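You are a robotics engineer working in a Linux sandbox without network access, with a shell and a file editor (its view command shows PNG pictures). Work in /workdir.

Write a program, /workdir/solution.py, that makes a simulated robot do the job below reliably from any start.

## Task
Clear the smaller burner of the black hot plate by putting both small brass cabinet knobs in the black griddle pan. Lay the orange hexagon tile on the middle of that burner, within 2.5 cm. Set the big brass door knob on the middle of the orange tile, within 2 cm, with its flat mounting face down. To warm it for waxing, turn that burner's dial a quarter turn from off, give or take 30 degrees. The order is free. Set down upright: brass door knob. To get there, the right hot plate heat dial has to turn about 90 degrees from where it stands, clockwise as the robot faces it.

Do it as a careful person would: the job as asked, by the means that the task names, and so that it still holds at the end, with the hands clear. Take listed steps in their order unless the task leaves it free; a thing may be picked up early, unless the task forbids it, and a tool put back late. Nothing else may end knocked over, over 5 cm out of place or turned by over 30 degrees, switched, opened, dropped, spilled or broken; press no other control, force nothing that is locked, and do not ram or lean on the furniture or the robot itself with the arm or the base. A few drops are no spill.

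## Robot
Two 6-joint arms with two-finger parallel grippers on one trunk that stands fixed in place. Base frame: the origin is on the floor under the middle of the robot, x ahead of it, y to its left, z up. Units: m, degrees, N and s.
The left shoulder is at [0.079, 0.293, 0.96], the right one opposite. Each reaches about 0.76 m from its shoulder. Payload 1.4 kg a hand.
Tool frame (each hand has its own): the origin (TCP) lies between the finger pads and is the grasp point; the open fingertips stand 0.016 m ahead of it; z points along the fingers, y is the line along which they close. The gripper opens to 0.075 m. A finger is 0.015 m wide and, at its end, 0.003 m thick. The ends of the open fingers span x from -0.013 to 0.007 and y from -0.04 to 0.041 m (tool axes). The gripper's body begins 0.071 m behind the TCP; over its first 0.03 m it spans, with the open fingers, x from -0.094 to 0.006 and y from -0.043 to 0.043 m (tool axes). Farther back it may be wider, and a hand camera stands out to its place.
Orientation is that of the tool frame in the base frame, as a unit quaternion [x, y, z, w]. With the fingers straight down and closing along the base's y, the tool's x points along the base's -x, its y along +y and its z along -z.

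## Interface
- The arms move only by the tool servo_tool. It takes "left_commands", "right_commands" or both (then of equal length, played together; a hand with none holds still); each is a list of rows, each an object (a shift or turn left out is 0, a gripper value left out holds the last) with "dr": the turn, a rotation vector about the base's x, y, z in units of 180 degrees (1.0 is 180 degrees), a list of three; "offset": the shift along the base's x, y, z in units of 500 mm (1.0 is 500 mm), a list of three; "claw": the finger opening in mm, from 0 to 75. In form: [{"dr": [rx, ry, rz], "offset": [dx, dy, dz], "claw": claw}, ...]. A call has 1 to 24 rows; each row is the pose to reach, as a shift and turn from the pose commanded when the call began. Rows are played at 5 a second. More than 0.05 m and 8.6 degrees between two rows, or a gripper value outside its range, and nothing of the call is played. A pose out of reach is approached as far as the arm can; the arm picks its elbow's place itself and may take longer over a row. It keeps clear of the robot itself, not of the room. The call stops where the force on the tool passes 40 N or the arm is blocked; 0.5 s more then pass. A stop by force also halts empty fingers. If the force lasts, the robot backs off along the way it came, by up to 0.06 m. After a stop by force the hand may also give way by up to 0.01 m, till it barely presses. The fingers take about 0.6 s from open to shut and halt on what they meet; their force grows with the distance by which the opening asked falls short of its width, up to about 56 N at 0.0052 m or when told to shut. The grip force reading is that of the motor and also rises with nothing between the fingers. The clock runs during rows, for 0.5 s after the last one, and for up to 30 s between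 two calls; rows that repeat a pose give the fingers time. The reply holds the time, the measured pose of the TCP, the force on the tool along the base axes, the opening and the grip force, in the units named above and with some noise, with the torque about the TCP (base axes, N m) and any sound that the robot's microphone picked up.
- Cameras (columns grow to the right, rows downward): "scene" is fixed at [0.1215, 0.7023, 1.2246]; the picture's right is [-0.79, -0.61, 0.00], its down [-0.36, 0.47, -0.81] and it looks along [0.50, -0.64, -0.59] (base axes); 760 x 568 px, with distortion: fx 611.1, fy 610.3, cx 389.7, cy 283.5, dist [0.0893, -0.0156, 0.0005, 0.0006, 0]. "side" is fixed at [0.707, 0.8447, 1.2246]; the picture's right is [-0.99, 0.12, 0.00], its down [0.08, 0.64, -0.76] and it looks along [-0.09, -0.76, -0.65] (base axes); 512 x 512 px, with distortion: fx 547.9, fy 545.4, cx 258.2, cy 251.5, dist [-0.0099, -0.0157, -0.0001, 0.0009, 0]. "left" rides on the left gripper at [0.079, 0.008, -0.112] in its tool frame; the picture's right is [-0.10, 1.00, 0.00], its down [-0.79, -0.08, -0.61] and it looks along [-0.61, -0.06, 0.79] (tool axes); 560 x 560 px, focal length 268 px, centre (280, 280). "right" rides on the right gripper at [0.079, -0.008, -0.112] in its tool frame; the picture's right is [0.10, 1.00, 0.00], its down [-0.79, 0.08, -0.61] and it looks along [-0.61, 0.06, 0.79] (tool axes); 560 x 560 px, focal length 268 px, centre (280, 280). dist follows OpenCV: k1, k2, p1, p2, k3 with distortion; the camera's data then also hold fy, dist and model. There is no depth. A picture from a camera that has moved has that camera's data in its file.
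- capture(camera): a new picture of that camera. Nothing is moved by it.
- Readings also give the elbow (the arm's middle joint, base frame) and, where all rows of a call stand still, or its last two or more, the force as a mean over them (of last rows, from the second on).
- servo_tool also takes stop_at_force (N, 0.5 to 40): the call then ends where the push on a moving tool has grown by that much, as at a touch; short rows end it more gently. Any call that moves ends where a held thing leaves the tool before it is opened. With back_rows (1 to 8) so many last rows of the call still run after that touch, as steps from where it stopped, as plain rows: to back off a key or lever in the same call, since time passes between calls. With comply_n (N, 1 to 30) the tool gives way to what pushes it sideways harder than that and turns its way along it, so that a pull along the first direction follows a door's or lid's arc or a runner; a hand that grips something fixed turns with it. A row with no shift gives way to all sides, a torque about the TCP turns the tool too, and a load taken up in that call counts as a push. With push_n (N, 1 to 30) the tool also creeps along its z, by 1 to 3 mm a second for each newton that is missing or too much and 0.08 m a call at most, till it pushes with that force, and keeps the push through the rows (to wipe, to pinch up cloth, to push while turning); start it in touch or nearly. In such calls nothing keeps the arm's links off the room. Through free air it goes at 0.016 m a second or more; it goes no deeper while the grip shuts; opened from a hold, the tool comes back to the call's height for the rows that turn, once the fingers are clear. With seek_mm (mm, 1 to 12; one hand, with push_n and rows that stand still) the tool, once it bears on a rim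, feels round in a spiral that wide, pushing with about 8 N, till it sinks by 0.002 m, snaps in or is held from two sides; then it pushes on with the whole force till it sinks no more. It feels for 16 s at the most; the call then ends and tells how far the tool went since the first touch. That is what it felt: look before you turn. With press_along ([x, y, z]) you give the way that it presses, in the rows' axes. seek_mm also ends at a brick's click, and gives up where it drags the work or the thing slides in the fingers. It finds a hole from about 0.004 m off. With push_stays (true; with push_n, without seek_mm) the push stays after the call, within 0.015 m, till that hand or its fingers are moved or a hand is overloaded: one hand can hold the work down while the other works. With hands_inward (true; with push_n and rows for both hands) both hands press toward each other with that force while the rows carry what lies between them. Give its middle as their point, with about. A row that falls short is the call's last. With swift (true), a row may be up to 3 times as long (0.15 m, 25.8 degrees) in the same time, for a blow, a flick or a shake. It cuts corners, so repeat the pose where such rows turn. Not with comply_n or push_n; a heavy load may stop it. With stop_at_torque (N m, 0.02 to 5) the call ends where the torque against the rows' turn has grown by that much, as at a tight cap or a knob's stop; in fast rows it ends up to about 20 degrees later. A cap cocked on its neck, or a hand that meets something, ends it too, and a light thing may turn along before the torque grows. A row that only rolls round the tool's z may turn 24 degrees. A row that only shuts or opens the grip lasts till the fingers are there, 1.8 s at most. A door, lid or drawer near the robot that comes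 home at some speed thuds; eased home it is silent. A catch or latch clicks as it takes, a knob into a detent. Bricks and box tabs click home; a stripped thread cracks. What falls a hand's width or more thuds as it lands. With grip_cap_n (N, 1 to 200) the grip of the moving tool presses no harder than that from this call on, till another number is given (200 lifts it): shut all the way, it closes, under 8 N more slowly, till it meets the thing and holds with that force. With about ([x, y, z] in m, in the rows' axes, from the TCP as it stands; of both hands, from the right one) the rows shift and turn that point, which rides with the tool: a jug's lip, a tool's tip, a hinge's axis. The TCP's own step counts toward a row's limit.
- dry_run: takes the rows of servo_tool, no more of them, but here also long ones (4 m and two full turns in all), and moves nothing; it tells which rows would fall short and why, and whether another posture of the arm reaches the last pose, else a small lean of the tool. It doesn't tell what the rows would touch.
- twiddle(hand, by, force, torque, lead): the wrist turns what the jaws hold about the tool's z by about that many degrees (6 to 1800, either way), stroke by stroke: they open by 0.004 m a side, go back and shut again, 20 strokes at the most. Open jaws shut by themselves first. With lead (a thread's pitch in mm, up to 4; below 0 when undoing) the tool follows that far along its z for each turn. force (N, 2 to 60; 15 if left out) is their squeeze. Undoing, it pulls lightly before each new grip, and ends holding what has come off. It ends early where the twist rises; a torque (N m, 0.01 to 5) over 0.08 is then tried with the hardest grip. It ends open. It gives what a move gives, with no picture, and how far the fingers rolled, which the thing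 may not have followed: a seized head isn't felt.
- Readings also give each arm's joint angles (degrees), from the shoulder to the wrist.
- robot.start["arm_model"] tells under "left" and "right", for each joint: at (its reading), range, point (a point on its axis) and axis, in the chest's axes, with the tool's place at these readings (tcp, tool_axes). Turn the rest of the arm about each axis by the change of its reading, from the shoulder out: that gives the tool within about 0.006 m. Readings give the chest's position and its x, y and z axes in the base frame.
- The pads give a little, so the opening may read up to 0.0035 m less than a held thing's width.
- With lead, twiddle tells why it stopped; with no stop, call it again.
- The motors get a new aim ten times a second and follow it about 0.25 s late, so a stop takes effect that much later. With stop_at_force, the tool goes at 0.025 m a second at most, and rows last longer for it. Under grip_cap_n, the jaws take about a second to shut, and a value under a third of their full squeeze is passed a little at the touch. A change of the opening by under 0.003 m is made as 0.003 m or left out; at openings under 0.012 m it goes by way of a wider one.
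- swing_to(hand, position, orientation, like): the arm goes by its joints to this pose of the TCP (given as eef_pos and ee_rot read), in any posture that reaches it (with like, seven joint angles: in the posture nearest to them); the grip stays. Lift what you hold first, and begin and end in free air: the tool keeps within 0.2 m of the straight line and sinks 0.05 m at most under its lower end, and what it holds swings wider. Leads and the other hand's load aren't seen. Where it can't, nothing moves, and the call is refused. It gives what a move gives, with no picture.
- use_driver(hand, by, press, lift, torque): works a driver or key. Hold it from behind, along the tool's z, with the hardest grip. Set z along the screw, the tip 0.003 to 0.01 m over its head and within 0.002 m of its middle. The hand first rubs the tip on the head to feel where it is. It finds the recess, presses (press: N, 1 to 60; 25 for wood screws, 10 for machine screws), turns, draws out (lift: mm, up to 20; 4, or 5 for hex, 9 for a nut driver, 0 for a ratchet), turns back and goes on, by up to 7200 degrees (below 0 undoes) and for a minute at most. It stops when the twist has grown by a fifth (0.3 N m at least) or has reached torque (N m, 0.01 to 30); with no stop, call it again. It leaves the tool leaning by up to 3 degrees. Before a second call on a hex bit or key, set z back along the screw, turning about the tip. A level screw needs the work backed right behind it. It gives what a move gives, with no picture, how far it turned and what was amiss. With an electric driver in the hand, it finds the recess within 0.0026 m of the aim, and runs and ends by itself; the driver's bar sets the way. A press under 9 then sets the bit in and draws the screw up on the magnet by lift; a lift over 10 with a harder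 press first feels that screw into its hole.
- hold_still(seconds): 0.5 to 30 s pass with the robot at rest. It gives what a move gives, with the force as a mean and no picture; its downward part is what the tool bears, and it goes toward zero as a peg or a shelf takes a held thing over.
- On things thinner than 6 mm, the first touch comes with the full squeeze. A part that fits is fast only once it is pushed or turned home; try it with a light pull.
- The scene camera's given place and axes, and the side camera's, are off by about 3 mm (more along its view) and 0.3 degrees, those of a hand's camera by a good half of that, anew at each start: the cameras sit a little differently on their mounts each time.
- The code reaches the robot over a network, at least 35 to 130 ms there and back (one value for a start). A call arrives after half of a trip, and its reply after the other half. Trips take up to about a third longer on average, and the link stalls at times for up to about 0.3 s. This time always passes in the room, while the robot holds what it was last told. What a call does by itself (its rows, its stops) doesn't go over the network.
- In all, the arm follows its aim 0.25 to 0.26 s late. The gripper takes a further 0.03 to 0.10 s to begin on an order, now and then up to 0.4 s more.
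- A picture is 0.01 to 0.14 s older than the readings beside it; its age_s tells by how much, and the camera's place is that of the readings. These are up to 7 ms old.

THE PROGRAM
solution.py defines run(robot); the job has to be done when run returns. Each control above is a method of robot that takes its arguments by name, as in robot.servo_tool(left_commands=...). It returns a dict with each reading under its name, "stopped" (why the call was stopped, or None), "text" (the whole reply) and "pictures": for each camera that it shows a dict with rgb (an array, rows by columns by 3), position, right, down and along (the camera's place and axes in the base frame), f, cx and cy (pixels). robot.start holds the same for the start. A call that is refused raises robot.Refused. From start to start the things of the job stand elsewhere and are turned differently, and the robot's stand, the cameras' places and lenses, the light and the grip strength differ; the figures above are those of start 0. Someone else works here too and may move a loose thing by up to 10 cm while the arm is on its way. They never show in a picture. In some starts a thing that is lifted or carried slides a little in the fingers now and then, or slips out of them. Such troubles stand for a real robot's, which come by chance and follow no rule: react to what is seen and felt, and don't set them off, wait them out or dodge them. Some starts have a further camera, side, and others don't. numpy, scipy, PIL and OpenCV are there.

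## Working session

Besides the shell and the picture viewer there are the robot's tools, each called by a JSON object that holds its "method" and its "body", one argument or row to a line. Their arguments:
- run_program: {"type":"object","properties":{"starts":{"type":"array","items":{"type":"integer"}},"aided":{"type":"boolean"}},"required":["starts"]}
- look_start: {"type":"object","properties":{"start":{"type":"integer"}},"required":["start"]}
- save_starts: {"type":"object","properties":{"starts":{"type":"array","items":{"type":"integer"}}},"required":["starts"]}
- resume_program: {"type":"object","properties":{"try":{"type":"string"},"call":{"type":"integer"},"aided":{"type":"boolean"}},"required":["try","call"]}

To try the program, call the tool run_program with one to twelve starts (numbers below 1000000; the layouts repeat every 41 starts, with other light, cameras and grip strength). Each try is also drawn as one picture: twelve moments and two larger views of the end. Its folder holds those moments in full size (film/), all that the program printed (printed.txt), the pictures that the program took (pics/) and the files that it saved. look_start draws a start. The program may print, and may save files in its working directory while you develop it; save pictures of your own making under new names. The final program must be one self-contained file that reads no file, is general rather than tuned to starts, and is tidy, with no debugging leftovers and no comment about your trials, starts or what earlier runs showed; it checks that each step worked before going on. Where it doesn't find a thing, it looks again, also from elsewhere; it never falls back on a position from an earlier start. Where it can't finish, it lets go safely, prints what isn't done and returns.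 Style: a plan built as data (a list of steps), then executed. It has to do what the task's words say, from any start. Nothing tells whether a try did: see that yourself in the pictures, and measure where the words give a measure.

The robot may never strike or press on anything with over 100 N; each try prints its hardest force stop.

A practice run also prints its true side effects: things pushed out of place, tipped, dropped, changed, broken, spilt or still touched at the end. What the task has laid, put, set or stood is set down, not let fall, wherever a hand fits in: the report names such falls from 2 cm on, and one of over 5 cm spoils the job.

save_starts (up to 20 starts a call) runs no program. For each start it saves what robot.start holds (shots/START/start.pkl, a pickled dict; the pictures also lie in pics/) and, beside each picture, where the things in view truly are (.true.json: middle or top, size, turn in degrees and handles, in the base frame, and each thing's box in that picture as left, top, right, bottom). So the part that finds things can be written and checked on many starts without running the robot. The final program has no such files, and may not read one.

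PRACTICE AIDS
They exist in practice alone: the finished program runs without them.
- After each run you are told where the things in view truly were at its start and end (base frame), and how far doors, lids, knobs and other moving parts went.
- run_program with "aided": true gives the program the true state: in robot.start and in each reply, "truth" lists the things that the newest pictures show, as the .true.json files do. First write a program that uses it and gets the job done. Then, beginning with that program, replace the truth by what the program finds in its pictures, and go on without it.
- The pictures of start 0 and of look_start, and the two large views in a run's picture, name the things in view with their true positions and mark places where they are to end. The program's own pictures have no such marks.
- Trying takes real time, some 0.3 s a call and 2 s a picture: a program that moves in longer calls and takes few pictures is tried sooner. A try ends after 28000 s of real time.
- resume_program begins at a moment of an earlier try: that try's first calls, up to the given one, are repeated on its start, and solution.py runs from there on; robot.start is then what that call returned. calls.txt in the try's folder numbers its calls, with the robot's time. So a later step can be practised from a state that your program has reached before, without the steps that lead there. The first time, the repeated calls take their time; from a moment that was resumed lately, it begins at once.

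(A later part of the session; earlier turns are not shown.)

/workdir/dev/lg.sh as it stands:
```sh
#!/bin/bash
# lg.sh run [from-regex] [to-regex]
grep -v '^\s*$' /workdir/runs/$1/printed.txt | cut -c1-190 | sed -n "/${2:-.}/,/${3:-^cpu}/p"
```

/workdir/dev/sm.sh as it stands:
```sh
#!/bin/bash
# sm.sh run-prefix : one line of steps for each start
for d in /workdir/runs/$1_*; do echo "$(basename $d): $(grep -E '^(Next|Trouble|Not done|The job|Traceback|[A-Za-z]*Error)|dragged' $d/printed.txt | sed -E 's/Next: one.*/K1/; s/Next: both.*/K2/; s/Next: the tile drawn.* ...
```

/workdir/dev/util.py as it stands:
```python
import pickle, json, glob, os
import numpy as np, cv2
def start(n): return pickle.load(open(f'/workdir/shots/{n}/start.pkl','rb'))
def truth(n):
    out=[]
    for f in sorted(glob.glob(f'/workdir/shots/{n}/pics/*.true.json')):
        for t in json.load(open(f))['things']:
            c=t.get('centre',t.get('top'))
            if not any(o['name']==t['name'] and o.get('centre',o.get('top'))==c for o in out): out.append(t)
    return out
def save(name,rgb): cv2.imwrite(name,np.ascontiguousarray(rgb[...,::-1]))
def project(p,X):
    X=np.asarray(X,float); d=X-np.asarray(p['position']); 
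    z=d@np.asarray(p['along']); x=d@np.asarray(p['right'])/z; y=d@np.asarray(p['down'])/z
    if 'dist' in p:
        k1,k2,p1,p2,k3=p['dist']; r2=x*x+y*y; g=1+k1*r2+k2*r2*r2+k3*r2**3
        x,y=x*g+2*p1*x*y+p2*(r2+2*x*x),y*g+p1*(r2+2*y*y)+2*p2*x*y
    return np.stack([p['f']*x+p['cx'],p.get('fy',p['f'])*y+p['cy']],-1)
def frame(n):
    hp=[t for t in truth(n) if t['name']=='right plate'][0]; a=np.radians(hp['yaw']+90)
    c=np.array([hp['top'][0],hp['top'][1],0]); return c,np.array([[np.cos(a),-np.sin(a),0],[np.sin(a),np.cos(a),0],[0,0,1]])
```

{"method": "run_program", "body": {
  "starts": [83,103,101,120,117,116,90,105,106,107,97,122],
  "aided": true
}}

```text
start 83: the program ran to its end; ended at 499 s after 264 calls; force stops 0; side effects: none; picture: runs/035_start83/film.png
truly, at the start (base frame, m): cabinet knob middle [0.467, 0.226, 0.527], turned -135.0 degrees; griddle pan middle [0.402, 0.426, 0.537], turned 15.0 degrees; cabinet knob middle [0.495, 0.283, 0.527], turned -135.0 degrees; hexagon floor tile middle [0.58, -0.014, 0.493], turned -135.0 degrees; right plate top [0.513, 0.251, 0.515], turned -45.0 degrees; brass door knob middle [0.655, 0.095, 0.472], turned -87.0 degrees; right hot plate heat dial middle [0.413, 0.151, 0.479], turned to 210.0 degrees (shut 210.0, open 0.0); hot plate middle [0.421, 0.336, 0.477], turned -45.0 degrees; left hot plate heat dial middle [0.236, 0.328, 0.479], turned to 210.0 degrees (shut 210.0, open 0.0)
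truly, at the end (base frame, m): cabinet knob middle [0.385, 0.372, 0.532], turned -111.0 degrees; griddle pan middle [0.402, 0.426, 0.537], turned 15.0 degrees; cabinet knob middle [0.387, 0.441, 0.532], turned -109.0 degrees; hexagon floor tile middle [0.517, 0.253, 0.518], turned -92.0 degrees; right plate top [0.512, 0.251, 0.515], turned -45.0 degrees; brass door knob middle [0.521, 0.255, 0.554], turned -58.0 degrees; right hot plate heat dial middle [0.412, 0.151, 0.479], turned to 122.8 degrees (shut 210.0, open 0.0)
truly, parts that move: right hot plate heat dial turns from 210 (shut) to 0 (open) degrees: 210 at the start, 122.8 to 210 on the way, 122.8 at the end; left hot plate heat dial turns from 210 (shut) to 0 (open) degrees: 210 at the start, 210 to 210 on the way, 210 at the end; microwave door turns from 0 (shut) to 100 (open) degrees: 0 at the start, 0 to 0 on the way, 0 at the end

start 103: the program ran to its end; ended at 328 s after 155 calls; force stops 0; side effects: none; picture: runs/035_start103/film.png
truly, at the start (base frame, m): cabinet knob middle [0.59, -0.02, 0.527], turned 180.0 degrees; griddle pan middle [0.686, 0.167, 0.537], turned -30.0 degrees; cabinet knob middle [0.65, 0.0, 0.527], turned 180.0 degrees; hexagon floor tile middle [0.5, -0.27, 0.493], turned 180.0 degrees; right plate top [0.64, -0.035, 0.515], turned -90.0 degrees; brass door knob middle [0.594, -0.27, 0.472], turned -1.0 degrees; right hot plate heat dial middle [0.499, -0.035, 0.479], turned to 210.0 degrees (shut 210.0, open 0.0); soda cup middle [0.53, -0.525, 0.815], turned 180.0 degrees; left hot plate heat dial middle [0.499, 0.215, 0.479], turned to 210.0 degrees (shut 210.0, open 0.0); finish nail box middle [0.5, -0.27, 0.465], turned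 180.0 degrees; hot plate middle [0.635, 0.09, 0.477], turned -90.0 degrees
truly, at the end (base frame, m): cabinet knob middle [0.621, 0.166, 0.532], turned -163.0 degrees; griddle pan middle [0.686, 0.167, 0.537], turned -30.0 degrees; cabinet knob middle [0.588, 0.202, 0.532], turned -164.0 degrees; hexagon floor tile middle [0.645, -0.034, 0.518], turned -123.0 degrees; right plate top [0.64, -0.035, 0.515], turned -90.0 degrees; brass door knob middle [0.642, -0.035, 0.554], turned 20.0 degrees; right hot plate heat dial middle [0.498, -0.035, 0.479], turned to 119.6 degrees (shut 210.0, open 0.0); soda cup middle [0.53, -0.525, 0.815], turned 180.0 degrees
truly, parts that move: right hot plate heat dial turns from 210 (shut) to 0 (open) degrees: 210 at the start, 119.6 to 210 on the way, 119.6 at the end; left hot plate heat dial turns from 210 (shut) to 0 (open) degrees: 210 at the start, 210 to 210 on the way, 210 at the end; microwave door turns from 0 (shut) to 100 (open) degrees: 0 at the start, 0 to 0 on the way, 0 at the end

start 101: the program ran to its end; ended at 358 s after 177 calls; force stops 1, the hardest at 40 N; side effects: none; picture: runs/035_start101/film.png
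truly, at the start (base frame, m): cabinet knob middle [0.59, 0.03, 0.527], turned 180.0 degrees; griddle pan middle [0.686, 0.217, 0.537], turned -30.0 degrees; cabinet knob middle [0.65, 0.05, 0.527], turned 180.0 degrees; hexagon floor tile middle [0.5, -0.22, 0.493], turned 180.0 degrees; right plate top [0.64, 0.015, 0.515], turned -90.0 degrees; brass door knob middle [0.608, -0.191, 0.472], turned 103.0 degrees; right hot plate heat dial middle [0.499, 0.015, 0.479], turned to 210.0 degrees (shut 210.0, open 0.0); soda cup middle [0.53, -0.475, 0.815], turned 180.0 degrees; left hot plate heat dial middle [0.499, 0.265, 0.479], turned to 210.0 degrees (shut 210.0, open 0.0); hot plate middle [0.635, 0.14, 0.477], turned -90.0 degrees; finish nail box middle [0.5, -0.22, 0.465], turned 180.0 degrees
truly, at the end (base frame, m): cabinet knob middle [0.619, 0.217, 0.532], turned -163.0 degrees; griddle pan middle [0.686, 0.217, 0.537], turned -30.0 degrees; cabinet knob middle [0.585, 0.253, 0.532], turned -163.0 degrees; hexagon floor tile middle [0.644, 0.018, 0.518], turned -125.0 degrees; right plate top [0.64, 0.015, 0.515], turned -90.0 degrees; brass door knob middle [0.64, 0.018, 0.554], turned 148.0 degrees; right hot plate heat dial middle [0.498, 0.015, 0.479], turned to 119.3 degrees (shut 210.0, open 0.0); soda cup middle [0.53, -0.475, 0.815], turned 180.0 degrees
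truly, parts that move: right hot plate heat dial turns from 210 (shut) to 0 (open) degrees: 210 at the start, 119.3 to 210 on the way, 119.3 at the end; left hot plate heat dial turns from 210 (shut) to 0 (open) degrees: 210 at the start, 210 to 210 on the way, 210 at the end; microwave door turns from 0 (shut) to 100 (open) degrees: 0 at the start, 0 to 0 on the way, 0 at the end

start 120: the program ran to its end; ended at 399 s after 193 calls; force stops 0; side effects: none; picture: runs/035_start120/film.png
truly, at the start (base frame, m): cabinet knob middle [0.54, 0.08, 0.527], turned 180.0 degrees; griddle pan middle [0.636, 0.267, 0.537], turned -30.0 degrees; cabinet knob middle [0.6, 0.1, 0.527], turned 180.0 degrees; hexagon floor tile middle [0.45, -0.17, 0.493], turned 180.0 degrees; right plate top [0.59, 0.065, 0.515], turned -90.0 degrees; brass door knob middle [0.575, -0.128, 0.472], turned 161.0 degrees; right hot plate heat dial middle [0.449, 0.065, 0.479], turned to 210.0 degrees (shut 210.0, open 0.0); soda cup middle [0.48, -0.425, 0.815], turned 180.0 degrees; finish nail box middle [0.45, -0.17, 0.465], turned 180.0 degrees; left hot plate heat dial middle [0.449, 0.315, 0.479], turned to 210.0 degrees (shut 210.0, open 0.0); hot plate middle [0.585, 0.19, 0.477], turned -90.0 degrees; takeout box middle [0.65, -0.46, 0.77], turned -90.0 degrees
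truly, at the end (base frame, m): cabinet knob middle [0.579, 0.266, 0.532], turned -162.0 degrees; griddle pan middle [0.636, 0.267, 0.537], turned -30.0 degrees; cabinet knob middle [0.543, 0.299, 0.532], turned -157.0 degrees; hexagon floor tile middle [0.594, 0.065, 0.518], turned -129.0 degrees; right plate top [0.59, 0.065, 0.515], turned -90.0 degrees; brass door knob middle [0.587, 0.065, 0.554], turned -157.0 degrees; right hot plate heat dial middle [0.449, 0.065, 0.479], turned to 110.9 degrees (shut 210.0, open 0.0); soda cup middle [0.48, -0.425, 0.815], turned 180.0 degrees
truly, parts that move: right hot plate heat dial turns from 210 (shut) to 0 (open) degrees: 210 at the start, 110.9 to 210 on the way, 110.9 at the end; left hot plate heat dial turns from 210 (shut) to 0 (open) degrees: 210 at the start, 210 to 210 on the way, 210 at the end; microwave door turns from 0 (shut) to 100 (open) degrees: 0 at the start, 0 to 0 on the way, 0 at the end

start 117: the program ran to its end; ended at 448 s after 213 calls; force stops 0; side effects: none; picture: runs/035_start117/film.png
truly, at the start (base frame, m): cabinet knob middle [0.59, -0.02, 0.527], turned 180.0 degrees; griddle pan middle [0.686, 0.167, 0.537], turned -30.0 degrees; cabinet knob middle [0.65, 0.0, 0.527], turned 180.0 degrees; hexagon floor tile middle [0.5, -0.27, 0.493], turned 180.0 degrees; right plate top [0.64, -0.035, 0.515], turned -90.0 degrees; brass door knob middle [0.634, -0.237, 0.472], turned 24.0 degrees; right hot plate heat dial middle [0.499, -0.035, 0.479], turned to 210.0 degrees (shut 210.0, open 0.0); soda cup middle [0.53, -0.525, 0.815], turned 180.0 degrees; finish nail box middle [0.5, -0.27, 0.465], turned 180.0 degrees; takeout box middle [0.7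, -0.56, 0.77], turned -90.0 degrees; left hot plate heat dial middle [0.499, 0.215, 0.479], turned to 210.0 degrees (shut 210.0, open 0.0); microwave door middle [0.448, -0.664, 0.591], turned to 0.0 degrees (shut 0.0, open 100.0)
truly, at the end (base frame, m): cabinet knob middle [0.594, 0.18, 0.532], turned -136.0 degrees; griddle pan middle [0.686, 0.167, 0.537], turned -30.0 degrees; cabinet knob middle [0.621, 0.239, 0.532], turned -164.0 degrees; hexagon floor tile middle [0.641, -0.035, 0.518], turned -125.0 degrees; right plate top [0.64, -0.035, 0.515], turned -90.0 degrees; brass door knob middle [0.637, -0.033, 0.554], turned 57.0 degrees; right hot plate heat dial middle [0.498, -0.035, 0.479], turned to 117.2 degrees (shut 210.0, open 0.0); soda cup middle [0.53, -0.525, 0.815], turned 180.0 degrees
truly, parts that move: right hot plate heat dial turns from 210 (shut) to 0 (open) degrees: 210 at the start, 117.2 to 210 on the way, 117.2 at the end; left hot plate heat dial turns from 210 (shut) to 0 (open) degrees: 210 at the start, 210 to 210 on the way, 210 at the end; microwave door turns from 0 (shut) to 100 (open) degrees: 0 at the start, 0 to 0 on the way, 0 at the end

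start 116: the program did not end by itself; ended at 38 s after 9 calls; force stops 0; side effects: none; picture: runs/035_start116/film.png
truly, at the start (base frame, m): cabinet knob middle [0.49, -0.07, 0.527], turned -180.0 degrees; griddle pan middle [0.586, 0.117, 0.537], turned -30.0 degrees; cabinet knob middle [0.55, -0.05, 0.527], turned -180.0 degrees; hexagon floor tile middle [0.4, -0.32, 0.493], turned 180.0 degrees; right plate top [0.54, -0.085, 0.515], turned -90.0 degrees; brass door knob middle [0.531, -0.352, 0.472], turned -165.0 degrees; right hot plate heat dial middle [0.399, -0.085, 0.479], turned to 210.0 degrees (shut 210.0, open 0.0); soda cup middle [0.43, -0.575, 0.815], turned 180.0 degrees; finish nail box middle [0.4, -0.32, 0.465], turned 180.0 degrees; takeout box middle [0.6, -0.61, 0.77], turned -90.0 degrees; left hot plate heat dial middle [0.399, 0.165, 0.479], turned to 210.0 degrees (shut 210.0, open 0.0); hot plate middle [0.535, 0.04, 0.477], turned -90.0 degrees; microwave door middle [0.348, -0.714, 0.591], turned to 0.0 degrees (shut 0.0, open 100.0)
truly, at the end (base frame, m): cabinet knob middle [0.49, -0.07, 0.527], turned -180.0 degrees; griddle pan middle [0.586, 0.117, 0.537], turned -30.0 degrees; cabinet knob middle [0.55, -0.05, 0.527], turned -180.0 degrees; hexagon floor tile middle [0.4, -0.32, 0.493], turned 180.0 degrees; right plate top [0.54, -0.085, 0.515], turned -90.0 degrees; brass door knob middle [0.531, -0.352, 0.472], turned -165.0 degrees; right hot plate heat dial middle [0.399, -0.085, 0.479], turned to 210.0 degrees (shut 210.0, open 0.0); left hot plate heat dial middle [0.399, 0.165, 0.479], turned to 210.0 degrees (shut 210.0, open 0.0); hot plate middle [0.535, 0.04, 0.477],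 turned -90.0 degrees; soda cup middle [0.43, -0.575, 0.815], turned 180.0 degrees; finish nail box middle [0.4, -0.32, 0.465], turned 180.0 degrees; plate middle [0.435, 0.42, 0.451], turned 180.0 degrees
truly, parts that move: right hot plate heat dial turns from 210 (shut) to 0 (open) degrees: 210 at the start, 210 to 210 on the way, 210 at the end; left hot plate heat dial turns from 210 (shut) to 0 (open) degrees: 210 at the start, 210 to 210 on the way, 210 at the end; microwave door turns from 0 (shut) to 100 (open) degrees: 0 at the start, 0 to 0 on the way, 0 at the end
      [0] TRUE cabinet knob [0.49, -0.07, 0.527] -180.0 0
      [0] TRUE cabinet knob [0.55, -0.05, 0.527] -180.0 0
      [0] TRUE griddle pan [0.586, 0.117, 0.537] -30.0 0
      [0] TRUE hexagon floor tile [0.4, -0.32, 0.493] 180.0 0
      [0] TRUE brass door knob [0.531, -0.352, 0.472] -165.0 0
      [0] TRUE finish nail box [0.4, -0.32, 0.465] 180.0 0
      [0] TRUE hot plate [0.535, 0.04, 0.477] -90.0 0
   [0] survey True [539.3 -84.2 437.5] 0.0 pan [-19.8 239.8] corner [-239.3 -411.9] [-0.9  1.4 -1.1  1.  -3.6  0.1] [ 1.  -0.5  1.2 -2.4  1.  -3. ]
   [1] travel left c0.1 h10 p90 i12 err [-0.   0.5  1.2]
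   [2] travel right c0.0 h13 p70 i312 err [-3.7 -1.2 -1.6]
   [4] travel right c0.1 h-10 p90 i12 err [0.3 0.6 0.9]
   [5] travel left c0.0 h-36 p70 i312 err [-1.5  0.8 -2.2]
   [6] survey True [535.6 -88.4 435.7] 0.0 pan [-19.7 240.6] corner [-239.7 -413.2] [-1.1  1.3 -0.8  0.8 -3.3  0. ] [-0.3 -0.6  1.9 -2.8  0.8 -4.3]
   [6] observe ['left', 'right', 'scene', 'side'] tile e[ 0.8 -1.5  0.5] door e[ 1.2 -1.   0. ] firs e[ 0.1 -0.1  0.5] seco e[0.3 0.1 0.5]
   [9] observe ['left', 'scene', 'side'] tile e[-1.1 -1.7  0.6] door e[ 0.8 -2.3  0. ] firs e[ 0.6 -0.4  0.5] seco e[ 0.7 -0.1  0.5]
Next: one cabinet knob in the pan

start 90: the program ran to its end; ended at 286 s after 142 calls; force stops 0; side effects: none; picture: runs/035_start90/film.png
truly, at the start (base frame, m): cabinet knob middle [0.54, -0.12, 0.527], turned 180.0 degrees; griddle pan middle [0.636, 0.067, 0.537], turned -30.0 degrees; cabinet knob middle [0.6, -0.1, 0.527], turned 180.0 degrees; hexagon floor tile middle [0.45, -0.37, 0.493], turned 180.0 degrees; right plate top [0.59, -0.135, 0.515], turned -90.0 degrees; brass door knob middle [0.569, -0.363, 0.472], turned -56.0 degrees; right hot plate heat dial middle [0.448, -0.135, 0.479], turned to 210.0 degrees (shut 210.0, open 0.0); soda cup middle [0.48, -0.625, 0.815], turned 180.0 degrees; takeout box middle [0.65, -0.66, 0.77], turned -90.0 degrees; finish nail box middle [0.45, -0.37, 0.465], turned 180.0 degrees; left hot plate heat dial middle [0.449, 0.115, 0.479], turned to 210.0 degrees (shut 210.0, open 0.0)
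truly, at the end (base frame, m): cabinet knob middle [0.54, 0.045, 0.532], turned -164.0 degrees; griddle pan middle [0.636, 0.067, 0.537], turned -30.0 degrees; cabinet knob middle [0.509, 0.1, 0.532], turned -159.0 degrees; hexagon floor tile middle [0.595, -0.134, 0.518], turned 173.0 degrees; right plate top [0.59, -0.135, 0.515], turned -90.0 degrees; brass door knob middle [0.596, -0.135, 0.554], turned -30.0 degrees; right hot plate heat dial middle [0.448, -0.135, 0.479], turned to 122.4 degrees (shut 210.0, open 0.0); soda cup middle [0.48, -0.625, 0.815], turned 180.0 degrees
truly, parts that move: right hot plate heat dial turns from 210 (shut) to 0 (open) degrees: 210 at the start, 122.4 to 210 on the way, 122.4 at the end; left hot plate heat dial turns from 210 (shut) to 0 (open) degrees: 210 at the start, 210 to 210 on the way, 210 at the end; microwave door turns from 0 (shut) to 100 (open) degrees: 0 at the start, 0 to 0 on the way, 0 at the end

start 105: the program ran to its end; ended at 490 s after 228 calls; force stops 0; side effects: cabinet knob was let fall 3 cm into its place; picture: runs/035_start105/film.png
truly, at the start (base frame, m): cabinet knob middle [0.59, -0.07, 0.527], turned 180.0 degrees; griddle pan middle [0.686, 0.117, 0.537], turned -30.0 degrees; cabinet knob middle [0.65, -0.05, 0.527], turned 180.0 degrees; hexagon floor tile middle [0.5, -0.32, 0.493], turned 180.0 degrees; right plate top [0.64, -0.085, 0.515], turned -90.0 degrees; brass door knob middle [0.638, -0.331, 0.472], turned -139.0 degrees; right hot plate heat dial middle [0.499, -0.085, 0.479], turned to 210.0 degrees (shut 210.0, open 0.0); soda cup middle [0.53, -0.575, 0.815], turned 180.0 degrees; finish nail box middle [0.5, -0.32, 0.465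], turned 180.0 degrees; left hot plate heat dial middle [0.499, 0.165, 0.479], turned to 210.0 degrees (shut 210.0, open 0.0)
truly, at the end (base frame, m): cabinet knob middle [0.574, 0.11, 0.532], turned -107.0 degrees; griddle pan middle [0.686, 0.117, 0.537], turned -30.0 degrees; cabinet knob middle [0.601, 0.176, 0.532], turned -134.0 degrees; hexagon floor tile middle [0.643, -0.081, 0.518], turned 167.0 degrees; right plate top [0.64, -0.085, 0.515], turned -90.0 degrees; brass door knob middle [0.646, -0.08, 0.554], turned -115.0 degrees; right hot plate heat dial middle [0.498, -0.085, 0.479], turned to 118.5 degrees (shut 210.0, open 0.0); soda cup middle [0.53, -0.575, 0.815], turned 180.0 degrees
truly, parts that move: right hot plate heat dial turns from 210 (shut) to 0 (open) degrees: 210 at the start, 118.5 to 210 on the way, 118.5 at the end; left hot plate heat dial turns from 210 (shut) to 0 (open) degrees: 210 at the start, 210 to 210 on the way, 210 at the end; microwave door turns from 0 (shut) to 100 (open) degrees: 0 at the start, 0 to 0 on the way, 0 at the end

start 106: the program did not end by itself; ended at 38 s after 10 calls; force stops 0; side effects: none; picture: runs/035_start106/film.png
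truly, at the start (base frame, m): cabinet knob middle [0.54, 0.18, 0.527], turned 180.0 degrees; griddle pan middle [0.636, 0.367, 0.537], turned -30.0 degrees; cabinet knob middle [0.6, 0.2, 0.527], turned 180.0 degrees; hexagon floor tile middle [0.45, -0.07, 0.493], turned 180.0 degrees; right plate top [0.59, 0.165, 0.515], turned -90.0 degrees; brass door knob middle [0.573, -0.089, 0.472], turned 151.0 degrees; right hot plate heat dial middle [0.449, 0.165, 0.479], turned to 210.0 degrees (shut 210.0, open 0.0); soda cup middle [0.48, -0.325, 0.815], turned 180.0 degrees; finish nail box middle [0.45, -0.07, 0.465], turned 180.0 degrees; takeout box middle [0.65, -0.36, 0.77], turned -90.0 degrees; left hot plate heat dial middle [0.449, 0.415, 0.479], turned to 210.0 degrees (shut 210.0, open 0.0); microwave door middle [0.398, -0.464, 0.591], turned to 0.0 degrees (shut 0.0, open 100.0); hot plate middle [0.585, 0.29, 0.477], turned -90.0 degrees
truly, at the end (base frame, m): cabinet knob middle [0.54, 0.18, 0.527], turned 180.0 degrees; griddle pan middle [0.636, 0.367, 0.537], turned -30.0 degrees; cabinet knob middle [0.6, 0.2, 0.527], turned 180.0 degrees; hexagon floor tile middle [0.45, -0.07, 0.493], turned 180.0 degrees; right plate top [0.59, 0.165, 0.515], turned -90.0 degrees; brass door knob middle [0.573, -0.089, 0.472], turned 151.0 degrees; right hot plate heat dial middle [0.449, 0.165, 0.479], turned to 210.0 degrees (shut 210.0, open 0.0); hot plate middle [0.585, 0.29, 0.477], turned -90.0 degrees; left hot plate heat dial middle [0.449, 0.415, 0.479], turned to 210.0 degrees (shut 210.0, open 0.0); soda cup middle [0.48, -0.325, 0.815], turned 180.0 degrees; finish nail box middle [0.45, -0.07, 0.465], turned 180.0 degrees; takeout box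 middle [0.52, -0.54, 0.76], turned -90.0 degrees; microwave door middle [0.398, -0.464, 0.591], turned to 0.0 degrees (shut 0.0, open 100.0); takeout box middle [0.65, -0.36, 0.77], turned -90.0 degrees
truly, parts that move: right hot plate heat dial turns from 210 (shut) to 0 (open) degrees: 210 at the start, 210 to 210 on the way, 210 at the end; left hot plate heat dial turns from 210 (shut) to 0 (open) degrees: 210 at the start, 210 to 210 on the way, 210 at the end; microwave door turns from 0 (shut) to 100 (open) degrees: 0 at the start, 0 to 0 on the way, 0 at the end
      [0] TRUE cabinet knob [0.54, 0.18, 0.527] 180.0 0
      [0] TRUE cabinet knob [0.6, 0.2, 0.527] 180.0 0
      [0] TRUE griddle pan [0.636, 0.367, 0.537] -30.0 0
      [0] TRUE hexagon floor tile [0.45, -0.07, 0.493] 180.0 0
      [0] TRUE brass door knob [0.573, -0.089, 0.472] 151.0 0
      [0] TRUE finish nail box [0.45, -0.07, 0.465] 180.0 0
      [0] TRUE hot plate [0.585, 0.29, 0.477] -90.0 0
   [0] survey True [583.  163.3 437.7] -0.2 pan [-19.7 240.3] corner [-239.3 -414.5] [ 0.6  2.1 -1.7  4.2  0.2 -2.1] [0.3 0.4 0.8 0.5 2.  0.7]
   [1] travel left c0.1 h10 p90 i12 err [-0.1 -0.3  0.9]
   [2] travel right c0.0 h38 p70 i312 err [1.5 1.  0.2]
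   [5] travel right c0.1 h-10 p90 i12 err [-0.8  0.7  0.5]
   [6] travel left c0.0 h-7 p70 i312 err [ 0.   0.9 -2.1]
   [7] survey True [581.2 162.1 438.1] -0.2 pan [-19.8 239.8] corner [-239.1 -414.3] [ 0.1  2.1 -1.9  4.7  0.1 -2.7] [-0.3  0.7  0.7  0.6  1.7  0.1]
   [7] observe ['left', 'right', 'scene', 'side'] tile e[-0.1  0.9  0.5] door e[0.7 0.8 0. ] firs e[0.8 0.6 0.5] seco e[0.2 1.4 0.5]
   [10] observe ['left', 'scene', 'side'] tile e[-1.5  2.   0.8] door e[-1.3 -0.1  0. ] firs e[0.8 0.2 0.5] seco e[0.8 1.  0.5]
Next: one cabinet knob in the pan

start 107: the program ran to its end; ended at 394 s after 187 calls; force stops 0; side effects: none; picture: runs/035_start107/film.png
truly, at the start (base frame, m): cabinet knob middle [0.59, 0.13, 0.527], turned 180.0 degrees; griddle pan middle [0.686, 0.317, 0.537], turned -30.0 degrees; cabinet knob middle [0.65, 0.15, 0.527], turned 180.0 degrees; hexagon floor tile middle [0.5, -0.12, 0.493], turned 180.0 degrees; right plate top [0.64, 0.115, 0.515], turned -90.0 degrees; brass door knob middle [0.623, -0.15, 0.472], turned 165.0 degrees; right hot plate heat dial middle [0.499, 0.115, 0.479], turned to 210.0 degrees (shut 210.0, open 0.0); soda cup middle [0.53, -0.375, 0.815], turned 180.0 degrees; left hot plate heat dial middle [0.499, 0.365, 0.479], turned to 210.0 degrees (shut 210.0, open 0.0); hot plate middle [0.635, 0.24, 0.477], turned -90.0 degrees; finish nail box middle [0.5, -0.12, 0.465], turned 180.0 degrees; takeout box middle [0.7, -0.41, 0.77], turned -90.0 degrees
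truly, at the end (base frame, m): cabinet knob middle [0.621, 0.319, 0.532], turned -159.0 degrees; griddle pan middle [0.686, 0.317, 0.537], turned -30.0 degrees; cabinet knob middle [0.591, 0.355, 0.532], turned -159.0 degrees; hexagon floor tile middle [0.645, 0.114, 0.518], turned -163.0 degrees; right plate top [0.64, 0.115, 0.515], turned -90.0 degrees; brass door knob middle [0.643, 0.115, 0.554], turned -149.0 degrees; right hot plate heat dial middle [0.498, 0.115, 0.479], turned to 120.7 degrees (shut 210.0, open 0.0); soda cup middle [0.53, -0.375, 0.815], turned 180.0 degrees; microwave door middle [0.448, -0.514, 0.591], turned to 0.0 degrees (shut 0.0, open 100.0)
truly, parts that move: right hot plate heat dial turns from 210 (shut) to 0 (open) degrees: 210 at the start, 120.7 to 210 on the way, 120.7 at the end; left hot plate heat dial turns from 210 (shut) to 0 (open) degrees: 210 at the start, 210 to 210 on the way, 210 at the end; microwave door turns from 0 (shut) to 100 (open) degrees: 0 at the start, 0 to 0 on the way, 0 at the end

start 97: the program ran to its end; ended at 335 s after 147 calls; force stops 0; side effects: none; picture: runs/035_start97/film.png
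truly, at the start (base frame, m): cabinet knob middle [0.54, 0.03, 0.527], turned 180.0 degrees; griddle pan middle [0.636, 0.217, 0.537], turned -30.0 degrees; cabinet knob middle [0.6, 0.05, 0.527], turned 180.0 degrees; hexagon floor tile middle [0.45, -0.22, 0.493], turned 180.0 degrees; right plate top [0.59, 0.015, 0.515], turned -90.0 degrees; brass door knob middle [0.577, -0.22, 0.472], turned 92.0 degrees; right hot plate heat dial middle [0.449, 0.015, 0.479], turned to 210.0 degrees (shut 210.0, open 0.0); soda cup middle [0.48, -0.475, 0.815], turned 180.0 degrees; finish nail box middle [0.45, -0.22, 0.465], turned 180.0 degrees; takeout box middle [0.65, -0.51, 0.77], turned -90.0 degrees; left hot plate heat dial middle [0.449, 0.265, 0.479], turned to 210.0 degrees (shut 210.0, open 0.0); hot plate middle [0.585, 0.14, 0.477], turned -90.0 degrees; microwave door middle [0.398, -0.614, 0.591], turned to 0.0 degrees (shut 0.0, open 100.0)
truly, at the end (base frame, m): cabinet knob middle [0.572, 0.218, 0.532], turned -160.0 degrees; griddle pan middle [0.636, 0.217, 0.537], turned -30.0 degrees; cabinet knob middle [0.535, 0.254, 0.532], turned -162.0 degrees; hexagon floor tile middle [0.425, -0.227, 0.493], turned -175.0 degrees; right plate top [0.59, 0.015, 0.515], turned -90.0 degrees; brass door knob middle [0.577, -0.22, 0.472], turned 92.0 degrees; right hot plate heat dial middle [0.449, 0.015, 0.479], turned to 210.0 degrees (shut 210.0, open 0.0); soda cup middle [0.48, -0.475, 0.815], turned 180.0 degrees
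truly, parts that move: right hot plate heat dial turns from 210 (shut) to 0 (open) degrees: 210 at the start, 210 to 210 on the way, 210 at the end; left hot plate heat dial turns from 210 (shut) to 0 (open) degrees: 210 at the start, 210 to 210 on the way, 210 at the end; microwave door turns from 0 (shut) to 100 (open) degrees: 0 at the start, 0 to 0 on the way, 0 at the end

start 122: the program ran to its end; ended at 291 s after 140 calls; force stops 0; side effects: none; picture: runs/035_start122/film.png
truly, at the start (base frame, m): cabinet knob middle [0.54, -0.02, 0.527], turned 180.0 degrees; griddle pan middle [0.636, 0.167, 0.537], turned -30.0 degrees; cabinet knob middle [0.6, 0.0, 0.527], turned 180.0 degrees; hexagon floor tile middle [0.45, -0.27, 0.493], turned 180.0 degrees; right plate top [0.59, -0.035, 0.515], turned -90.0 degrees; brass door knob middle [0.556, -0.315, 0.472], turned -155.0 degrees; right hot plate heat dial middle [0.449, -0.035, 0.479], turned to 210.0 degrees (shut 210.0, open 0.0); soda cup middle [0.48, -0.525, 0.815], turned 180.0 degrees; finish nail box middle [0.45, -0.27, 0.465], turned 180.0 degrees; left hot plate heat dial middle [0.449, 0.215, 0.479], turned to 210.0 degrees (shut 210.0, open 0.0)
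truly, at the end (base frame, m): cabinet knob middle [0.57, 0.17, 0.532], turned -161.0 degrees; griddle pan middle [0.636, 0.167, 0.537], turned -30.0 degrees; cabinet knob middle [0.551, 0.226, 0.532], turned -161.0 degrees; hexagon floor tile middle [0.595, -0.036, 0.518], turned -123.0 degrees; right plate top [0.59, -0.035, 0.515], turned -90.0 degrees; brass door knob middle [0.591, -0.036, 0.554], turned -131.0 degrees; right hot plate heat dial middle [0.448, -0.035, 0.479], turned to 120.7 degrees (shut 210.0, open 0.0); soda cup middle [0.48, -0.525, 0.815], turned 180.0 degrees
truly, parts that move: right hot plate heat dial turns from 210 (shut) to 0 (open) degrees: 210 at the start, 120.7 to 210 on the way, 120.7 at the end; left hot plate heat dial turns from 210 (shut) to 0 (open) degrees: 210 at the start, 210 to 210 on the way, 210 at the end; microwave door turns from 0 (shut) to 100 (open) degrees: 0 at the start, 0 to 0 on the way, 0 at the end
```

```bash
cd /workdir/dev; ./sm.sh 035
```

```text
035_start101: K1 K2 {the left arm was stopped: stopped in row 2 (left hand): the force on t} K2 draw draw draw lay door dial DONE 
035_start103: K1 K2 {the left arm fell short} {the left arm fell short} K2 draw lay door dial DONE 
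035_start105: K1 K1 {the left arm was stopped: stopped in row 6 (left hand): the held thing} K1 {the left arm was stopped: stopped in row 15 (left hand): the held thin} K2 K2 draw lay {the tile is no longer where it was} lay door dial DONE 
035_start106: K1 
035_start107: K1 {the left arm was stopped: stopped in row 4 (left hand): the held thing} K1 K2 draw lay door door dial DONE 
035_start116: K1 
035_start117: K1 {the first cabinet knob is no longer where it was} K1 {the first cabinet knob is no longer where it was} K1 K1 K2 (drag) K2 draw draw lay door dial DONE 
035_start120: K1 {the second cabinet knob is no longer where it was} K1 K2 draw draw lay door dial dial {the dial does not stand as reckoned} dial DONE 
035_start122: K1 K2 draw lay door dial DONE 
035_start83: K1 K2 draw {the tile is no longer where it was} draw {the tile is no longer where it was} draw lay door (drag) door (drag) door (drag) door (drag) door dial dial DONE 
035_start90: K1 K2 draw lay door dial DONE 
035_start97: K1 K2 draw lay {the tile is no longer where it was} lay {the tile is no longer where it was} lay {the tile is no longer where it was} draw draw draw draw lay {the tile is no longer where it was} lay {the tile is no longer where it was} Not done: the tile on the burner; the tile on the burner's middle; the door knob upright on the tile's middle; the dial a quarter turn from off 
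```

```bash
cd /workdir/dev; free -m; cat /sys/fs/cgroup/memory.max /sys/fs/cgroup/memory.events 2>/dev/null; ls ../runs/035_start116; OMP_NUM_THREADS=1 python - <<'E'
import resource,sys
sys.argv=['x','[34]']
exec(open('t11.py').read())
print(resource.getrusage(resource.RUSAGE_SELF).ru_maxrss/1e3,'MB')
E
./lg.sh 035_start97 'tile drawn' | grep -v -E 'update' | head -32 | cut -c1-170
```

```text
               total        used        free      shared  buff/cache   available
Mem:            3984         351        3417          13         440        3632
Swap:              0           0           0
calls.txt
film
film.png
pics
printed.txt
solution.py
upd.pkl
v007.jpg
34 [ 0.54  -0.085] L c0.0 h-41 p56>c0.0|L c0.0 h-36 p52>c0.0|push 70 w-180 R c1.9 h0 p75|scoop R c0.6 h30 p21 lay R c0.1 h24 p31 s0|R c0.0 h-6 p56>c0.0|dial R c5.3 h-21 p32 45|dial R c1.3 h-21 p32 45 34s
959.084 MB
Next: the tile drawn over an edge
   [55] travel left c0.1 h10 p90 i12 err [1.4 1.  0.9]
   [56] travel right c1.7 h4 p75 i60 err [ 0.2  0.4 -0.5]
   [57] aim tile e[ 1.3 -1.1  0.8] shift [-1.6 -4.1 -0.8] off [-1.1  1.8 -1.9  2.6  0.  -5. ]
   [59] settle [-0.9  0.1  0.1] sag [-0.  -0.1  0.2 -0.  -0.  -0. ]
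      [64] TRUE hexagon floor tile [0.43, -0.225, 0.493] -176.0 0
   [66] observe ['right', 'scene', 'side'] tile e[-0.6 -2.1  0.9] door e[ 0.7 -2.6  0. ] firs e[-0.1  1.  -0. ] seco e[ 0.5  0.6 -0. ]
Next: the tile on the burner
   [68] travel right c2.1 h-26 p18 i56 err [-1.6 -2.6 -1.4]
Trouble: the tile is no longer where it was
   [70] grip [75.] 0.075 err [ 1.6 -0.3  0.3] F [0.9, -1.5, -0.1]
   [71] travel right c0.0 h23 p70 i312 err [3.6 2.7 2.3]
   [74] observe ['right', 'scene', 'side'] tile e[-0.5  1.2  1.1] door e[1.3 1.2 0. ] firs e[ 0.3  1.3 -0. ] seco e[ 0.9  0.9 -0. ]
Next: the tile on the burner
   [75] travel right c1.9 h-26 p18 i56 err [-0.6 -1.1 -1.8]
Trouble: the tile is no longer where it was
   [77] grip [75.] 0.075 err [ 0.7 -0.5  0.8] F [0.0, 0.0, -0.5]
   [78] travel right c0.0 h23 p70 i312 err [-1.5 -1.6 -0.6]
   [81] observe ['right', 'scene', 'side'] tile e[-0.2  1.4  1.4] door e[1.5 1.1 0. ] firs e[ 0.2  1.2 -0. ] seco e[ 0.9  0.8 -0. ]
Next: the tile on the burner
   [82] travel right c1.7 h-26 p18 i56 err [-2.3 -2.9 -1.8]
Trouble: the tile is no longer where it was
   [84] grip [75.] 0.075 err [ 0.8 -0.3 -0.1] F [-0.2, -0.7, 0.3]
   [85] travel right c0.0 h23 p70 i312 err [ 1.2  0.  -0.2]
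   [88] observe ['right', 'scene', 'side'] tile e[0.1 1.7 1.7] door e[1.8 1.5 0. ] firs e[ 0.2  1.6 -0. ] seco e[ 0.8  1.1 -0. ]
Next: the tile drawn over an edge
   [89] travel right c1.2 h4 p75 i60 err [1.3 0.6 1.7]
   [90] aim tile e[0.3 1.8 1.6] shift [ 0.1 -2.  -0.1] off [-0.4  1.1 -2.5  5.1  0.1 -4.8]
   [92] settle [-0.9 -0.2  0.1] sag [ 0.   0.1 -0.3  0.2  0.2  0. ]
      [97] TRUE hexagon floor tile [0.427, -0.226, 0.493] -175.0 0
   [99] observe ['right', 'scene', 'side'] tile e[ 0.2 -0.1  1.6] door e[1.1 0.6 0. ] firs e[-0.2  1.2 -0. ] seco e[ 0.4  0.7 -0. ]
Next: the tile drawn over an edge
```

```bash
cd /workdir/runs; python -c "
import cv2,numpy as np
cv2.imwrite('/workdir/dev/c1.png',np.hstack([cv2.resize(cv2.imread(f),(600,600)) for f in ('035_start97/v069.jpg','035_start97/v076.jpg')]))"; cd ../dev; for s in 105 83; do ./lg.sh 035_start$s | grep -B5 -A5 'tile is no longer' | cut -c1-150; done;  cat rp.py
```

```text
      [150] TRUE hexagon floor tile [0.476, -0.319, 0.493] 178.0 0
   [152] observe ['right', 'scene', 'side'] tile e[-3.3 -4.   0.7] door e[-0.5 -2.1  0. ] firs e[ 0.6  0.8 -0. ] seco e[-0.2  0.1 -0. ]
Next: the tile on the burner
   [154] travel right c0.6 h31 p18 i281 err [ 0.9 -1.4  0.9]
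   [155] update 0.22 False [-0.3  1.4 -0.6 -0.6  0.8 -2.1]
Trouble: the tile is no longer where it was
   [156] grip [75.] 0.075 err [0.6 0.5 0.8] F [-0.7, -0.1, -1.8]
   [157] travel right c0.0 h10 p70 i312 err [ 1.8 -0.  -0.5]
   [158] update 0.58 True [-0.3  1.  -1.1 -0.6  1.2 -2. ]
   [160] observe ['right', 'scene', 'side'] tile e[ 0.1 -0.4  1. ] door e[ 1.  -0.4  0. ] firs e[ 0.8  0.9 -0. ] seco e[ 0.   0.3 -0. ]
Next: the tile on the burner
      [51] TRUE cabinet knob [0.387, 0.441, 0.532] -109.0 0
   [53] observe ['left', 'scene', 'side'] tile e[ 0.6 -0.5  0.8] door e[-0.4  0.2  0. ] firs e[ 0.7  0.7 -0. ] seco e[ 0.8  0.5 -0. ]
Next: the tile drawn over an edge
   [54] travel left c0.1 h10 p90 i12 err [-0.  -0.3  0.1]
   [56] travel right c7.1 h40 p35 i1104 err [-3.7 -0.9 -3.6]
Trouble: the tile is no longer where it was
   [60] travel right c0.0 h41 p70 i312 err [-1.8 -0.5 -3. ]
   [61] update 0.50 True [ 0.6 -2.5  2.3 -0.   0.6  2.3]
   [63] observe ['right', 'scene', 'side'] tile e[ 1.4 -1.2  1. ] door e[-0.4 -0.5  0. ] firs e[ 0.  -0.7 -0. ] seco e[ 1.2  0.1 -0. ]
Next: the tile drawn over an edge
   [64] travel right c7.2 h30 p40 i1026 err [-0.7  0.   0. ]
Trouble: the tile is no longer where it was
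   [66] travel right c0.0 h41 p70 i312 err [-0.7 -0.5 -1.7]
   [67] update 0.56 True [ 0.5 -3.3  4.7 -2.2  0.4  2.3]
   [69] observe ['right', 'scene', 'side'] tile e[ 1.1 -0.9  0.9] door e[-0.3 -0.5  0. ] firs e[ 0.5  0.3 -0. ] seco e[ 1.3  0.1 -0. ]
Next: the tile drawn over an edge
   [70] travel right c7.1 h40 p40 i1110 err [-0.5 -1.2  0.8]
from ld import *
import json
def pic(run,name):
    p=json.load(open(f'/workdir/runs/{run}/pics/{name}.json')); p['rgb']=cv2.imread(f'/workdir/runs/{run}/pics/{name}.png')[...,::-1]; return p
def hand_reply(base,side,p):
    """a reply with the arm where that picture was taken"""
    r=dict(base); p0=base['pictures'][side]; R0=Rotation.from_quat(base[side+'_ee_rot']).as_matrix(); t0=np.array(base[side+'_eef_pos'])
    A=lambda p: Rotation.from_matrix(np.transpose([p['right'],p['down'],p['along']])).as_matrix()
    R=A(p)@A(p0).T@R0; t=p['position']-R@R0.T@(p0['position']-t0); q=inverse(side,t,R,np.zeros(6))[0]; m=-SIDES[side]
    r[side+'_eef_pos']=t; r[side+'_ee_rot']=Rotation.from_matrix(R).as_quat(); r[side+'_joint angles']=[m*q[0],q[1],0,q[2]+WRIST_KINK,q[3],90+m*q[4],m*q[5]]
    r['pictures']={side:p}; return r
import pickle,re
def replay(run,want=None):
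    """yields (record, job, view) for each hand update of a run"""
    run=os.path.basename(glob.glob('/workdir/runs/'+run+'*')[0]); U=pickle.load(open(f'/workdir/runs/{run}/upd.pkl','rb'))
    P={s:[(os.path.basename(f)[:-5],json.load(open(f))) for f in sorted(glob.glob(f'/workdir/runs/{run}/pics/*_{s}.json')) if 'true' not in f] for s in SIDES}
    class R: start=dict(U[0]['replies']['left'],pictures={c:pic(run,'000_'+c) for c in('scene','side','left','right') if os.path.exists(f'/workdir/runs/{run}/pics/000_{c}.png')})
    job=Job(R); at={s:0 for s in SIDES}
    for u in U:
        s=u['side']; rep=u['replies'][s]; cam=np.array(rep[s+'_eef_pos'])+Rotation.from_quat(rep[s+'_ee_rot']).apply([.079,.008*SIDES[s],-.112])
        k=next((i for i in range(at[s]+1,len(P[s])) if np.linalg.norm(P[s][i][1]['position']-cam)<.004),None)
        if k is None: continue
        at[s]=k
        if want and not want(u): continue
        for a in job.arms: a.reply=u['replies'][a.side]
        job.site.adopt(u['values'],FIRST_SPREAD.copy(),[]); yield u,job,job.site.view(s,{'pictures':{s:pic(run,P[s][k][0])}})
def logged(run,word):
    return {int(m[1]):m[2] for m in re.finditer(r'\[(\d+)\] '+word+' (.*)',open(glob.glob('/workdir/runs/'+run+'*')[0]+'/printed.txt').read())}
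```

View /workdir/dev/c1.png

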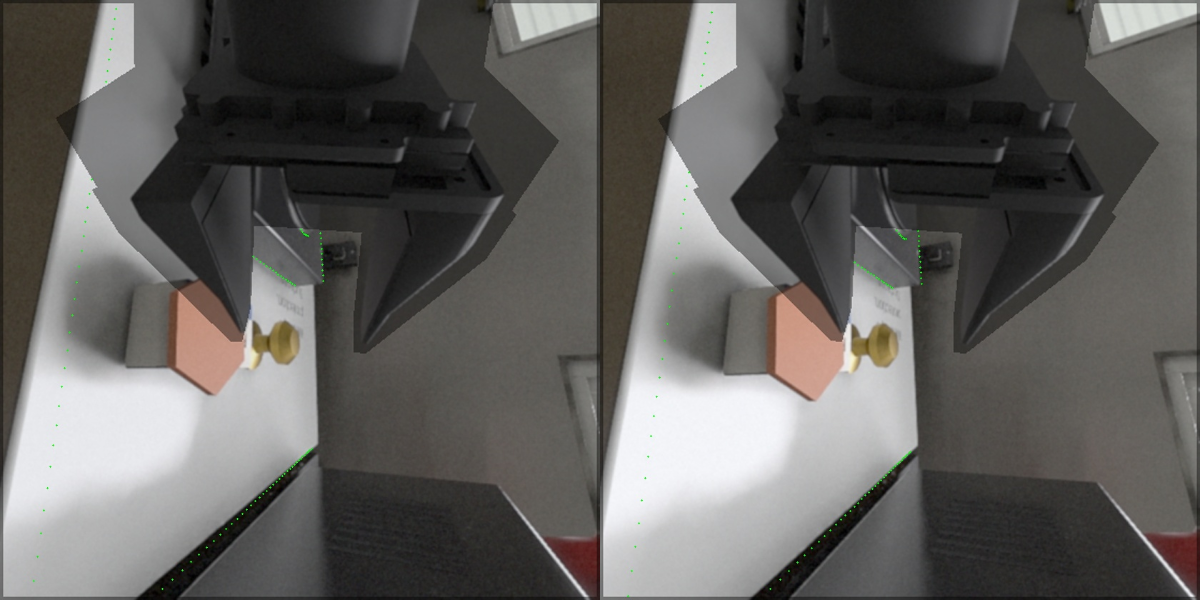

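```bash
cd /workdir/dev; ./lg.sh 035_start97 | grep survey | cut -c1-200; python - <<'E'
from ld import *
import pickle
for run in ('035_start97','035_start83'):
    U=pickle.load(open(f'/workdir/runs/{run}/upd.pkl','rb'))
    for u in [u for u in U if u['side']=='right'][:11]: print(u['n'],'%.2f'%u['r'],u['values'][27:33],u['values'][39:45],np.sqrt(np.diag(u['cov'])),u['q'].round())
E
./lg.sh 035_start83 | grep survey | cut -c1-200
```

```text
   [0] survey True [589.   12.3 439.5] 0.0 pan [-19.6 240.2] corner [-238.6 -414.8] [-0.1  0.6 -0.3  0.2 -0.4  2.9] [ 0.3  0.9 -0.6  2.1  0.8 -3.5]
   [6] survey True [588.1  12.7 441.8] -0.1 pan [-19.7 240.5] corner [-238.2 -415.4] [ 0.1  0.5 -0.8  1.  -0.2  3.1] [-1.2  1.9 -1.7  2.7 -0.1 -5. ]
57 0.29 [-1.1  1.8 -1.8  2.7 -0.  -5. ] [ 0.  -0.  -0.1 -0.1  0.  -0. ] [0.2 0.3 0.5 0.5 0.3 0.3] [12. 73. 72.  3.  2. 12.]
64 0.28 [-1.1  1.8 -1.8  2.7 -0.1 -5. ] [ 0.  -0.1 -0.1 -0.1 -0.  -0. ] [0.2 0.3 0.5 0.5 0.3 0.3] [12. 78. 76. -4.  2. 11.]
69 0.23 [-1.1  1.7 -1.7  2.6  0.  -5. ] [-0.  -0.  -0.  -0.1  0.1 -0. ] [0.2 0.3 0.5 0.4 0.2 0.3] [ 46.  96. 101. -77.  64. -42.]
72 0.60 [-0.6  1.5 -2.2  4.4  0.4 -4.9] [ 0.  -0.  -0.   0.1  0.   0. ] [0.3 0.4 0.7 0.9 0.3 0.4] [ 25.  53. 100. -10.   0.   5.]
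76 0.23 [-0.6  1.4 -1.8  3.9  0.6 -4.9] [-0.  -0.   0.  -0.   0.1 -0. ] [0.3 0.3 0.6 0.7 0.3 0.4] [ 46.  96. 100. -77.  64. -41.]
79 0.66 [-0.6  1.4 -2.3  4.9  0.4 -4.9] [-0. -0. -0.  0.  0. -0.] [0.3 0.4 0.7 0.9 0.3 0.4] [ 24.  53. 101. -11.  -1.   4.]
83 0.24 [-0.6  1.4 -1.9  4.3  0.6 -4.8] [-0.  -0.   0.  -0.1  0.1 -0. ] [0.3 0.3 0.6 0.7 0.3 0.4] [ 46.  97. 101. -78.  64. -41.]
86 0.64 [-0.6  1.3 -2.2  4.9  0.4 -4.8] [-0. -0. -0.  0.  0. -0.] [0.3 0.3 0.7 0.9 0.3 0.4] [ 24.  53. 101. -12.  -0.   5.]
90 0.62 [-0.5  1.2 -2.4  5.2  0.2 -4.8] [ 0.1 -0.1 -0.1 -0.1 -0.2  0. ] [0.3 0.3 0.6 0.7 0.3 0.4] [12. 70. 81. -4.  2. 11.]
97 0.53 [-0.5  1.1 -2.5  5.3  0.2 -4.8] [ 0.  -0.1 -0.1 -0.  -0.1  0. ] [0.3 0.3 0.6 0.7 0.3 0.3] [11. 77. 79. -8.  2. 11.]
101 0.66 [-0.5  1.1 -2.5  5.4  0.2 -4.7] [ 0.1 -0.  -0.1 -0.  -0.1  0.1] [0.2 0.3 0.5 0.6 0.3 0.3] [11. 71. 82. -6.  2. 11.]
57 0.73 [ 0.8 -2.1  0.1  0.7  0.2  2.6] [-0.2 -0.  -0.  -0.   0.2 -0.1] [0.2 0.4 0.8 0.7 0.3 0.3] [  22.   95.   61.  -42.  -14. -103.]
61 0.50 [ 0.6 -2.5  2.2 -0.   0.6  2.3] [-0.  -0.   0.1 -0.   0.  -0. ] [0.3 0.5 1.1 1.  0.4 0.4] [40. 79. 45. 25. -0. -3.]
65 0.78 [ 0.7 -2.6  2.1 -0.2  0.5  2.2] [ 0.  -0.1 -0.1 -0.2 -0.1 -0.1] [0.2 0.5 1.  0.9 0.3 0.3] [ 26.  93.  56. -33.  -3. -94.]
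67 0.56 [ 0.5 -3.3  4.6 -2.1  0.4  2.3] [-0. -0.  0. -0. -0. -0.] [0.3 0.5 1.1 0.9 0.4 0.4] [40. 79. 42. 26. -0. -2.]
71 0.71 [ 0.3 -3.5  5.4 -2.8  0.2  2. ] [-0.1 -0.   0.1  0.1 -0.  -0.1] [0.2 0.4 0.8 0.7 0.3 0.3] [  23.   94.   55.  -31.  -13. -103.]
80 0.63 [ 0.3 -3.5  5.4 -2.8  0.2  2. ] [-0.   0.   0.1  0.1 -0.  -0.1] [0.2 0.4 0.7 0.6 0.3 0.3] [  25.  101.   47.  -30.  -12. -102.]
   [0] survey True [512.7 251.7 441.9] 45.0 pan [-19.5 240. ] corner [-238.9 -415. ] [-0.   0.6 -0.7 -0.2  0.1  0.5] [ 0.7 -1.3  0.5 -0.6 -0.   2.4]
   [7] survey True [510.5 249.6 445.6] 44.9 pan [-19.7 240.3] corner [-239.6 -416.9] [ 0.1  0.3 -1.6  1.4  0.3  0.4] [ 1.  -2.2  0.3  0.6  0.1  2.8]
```

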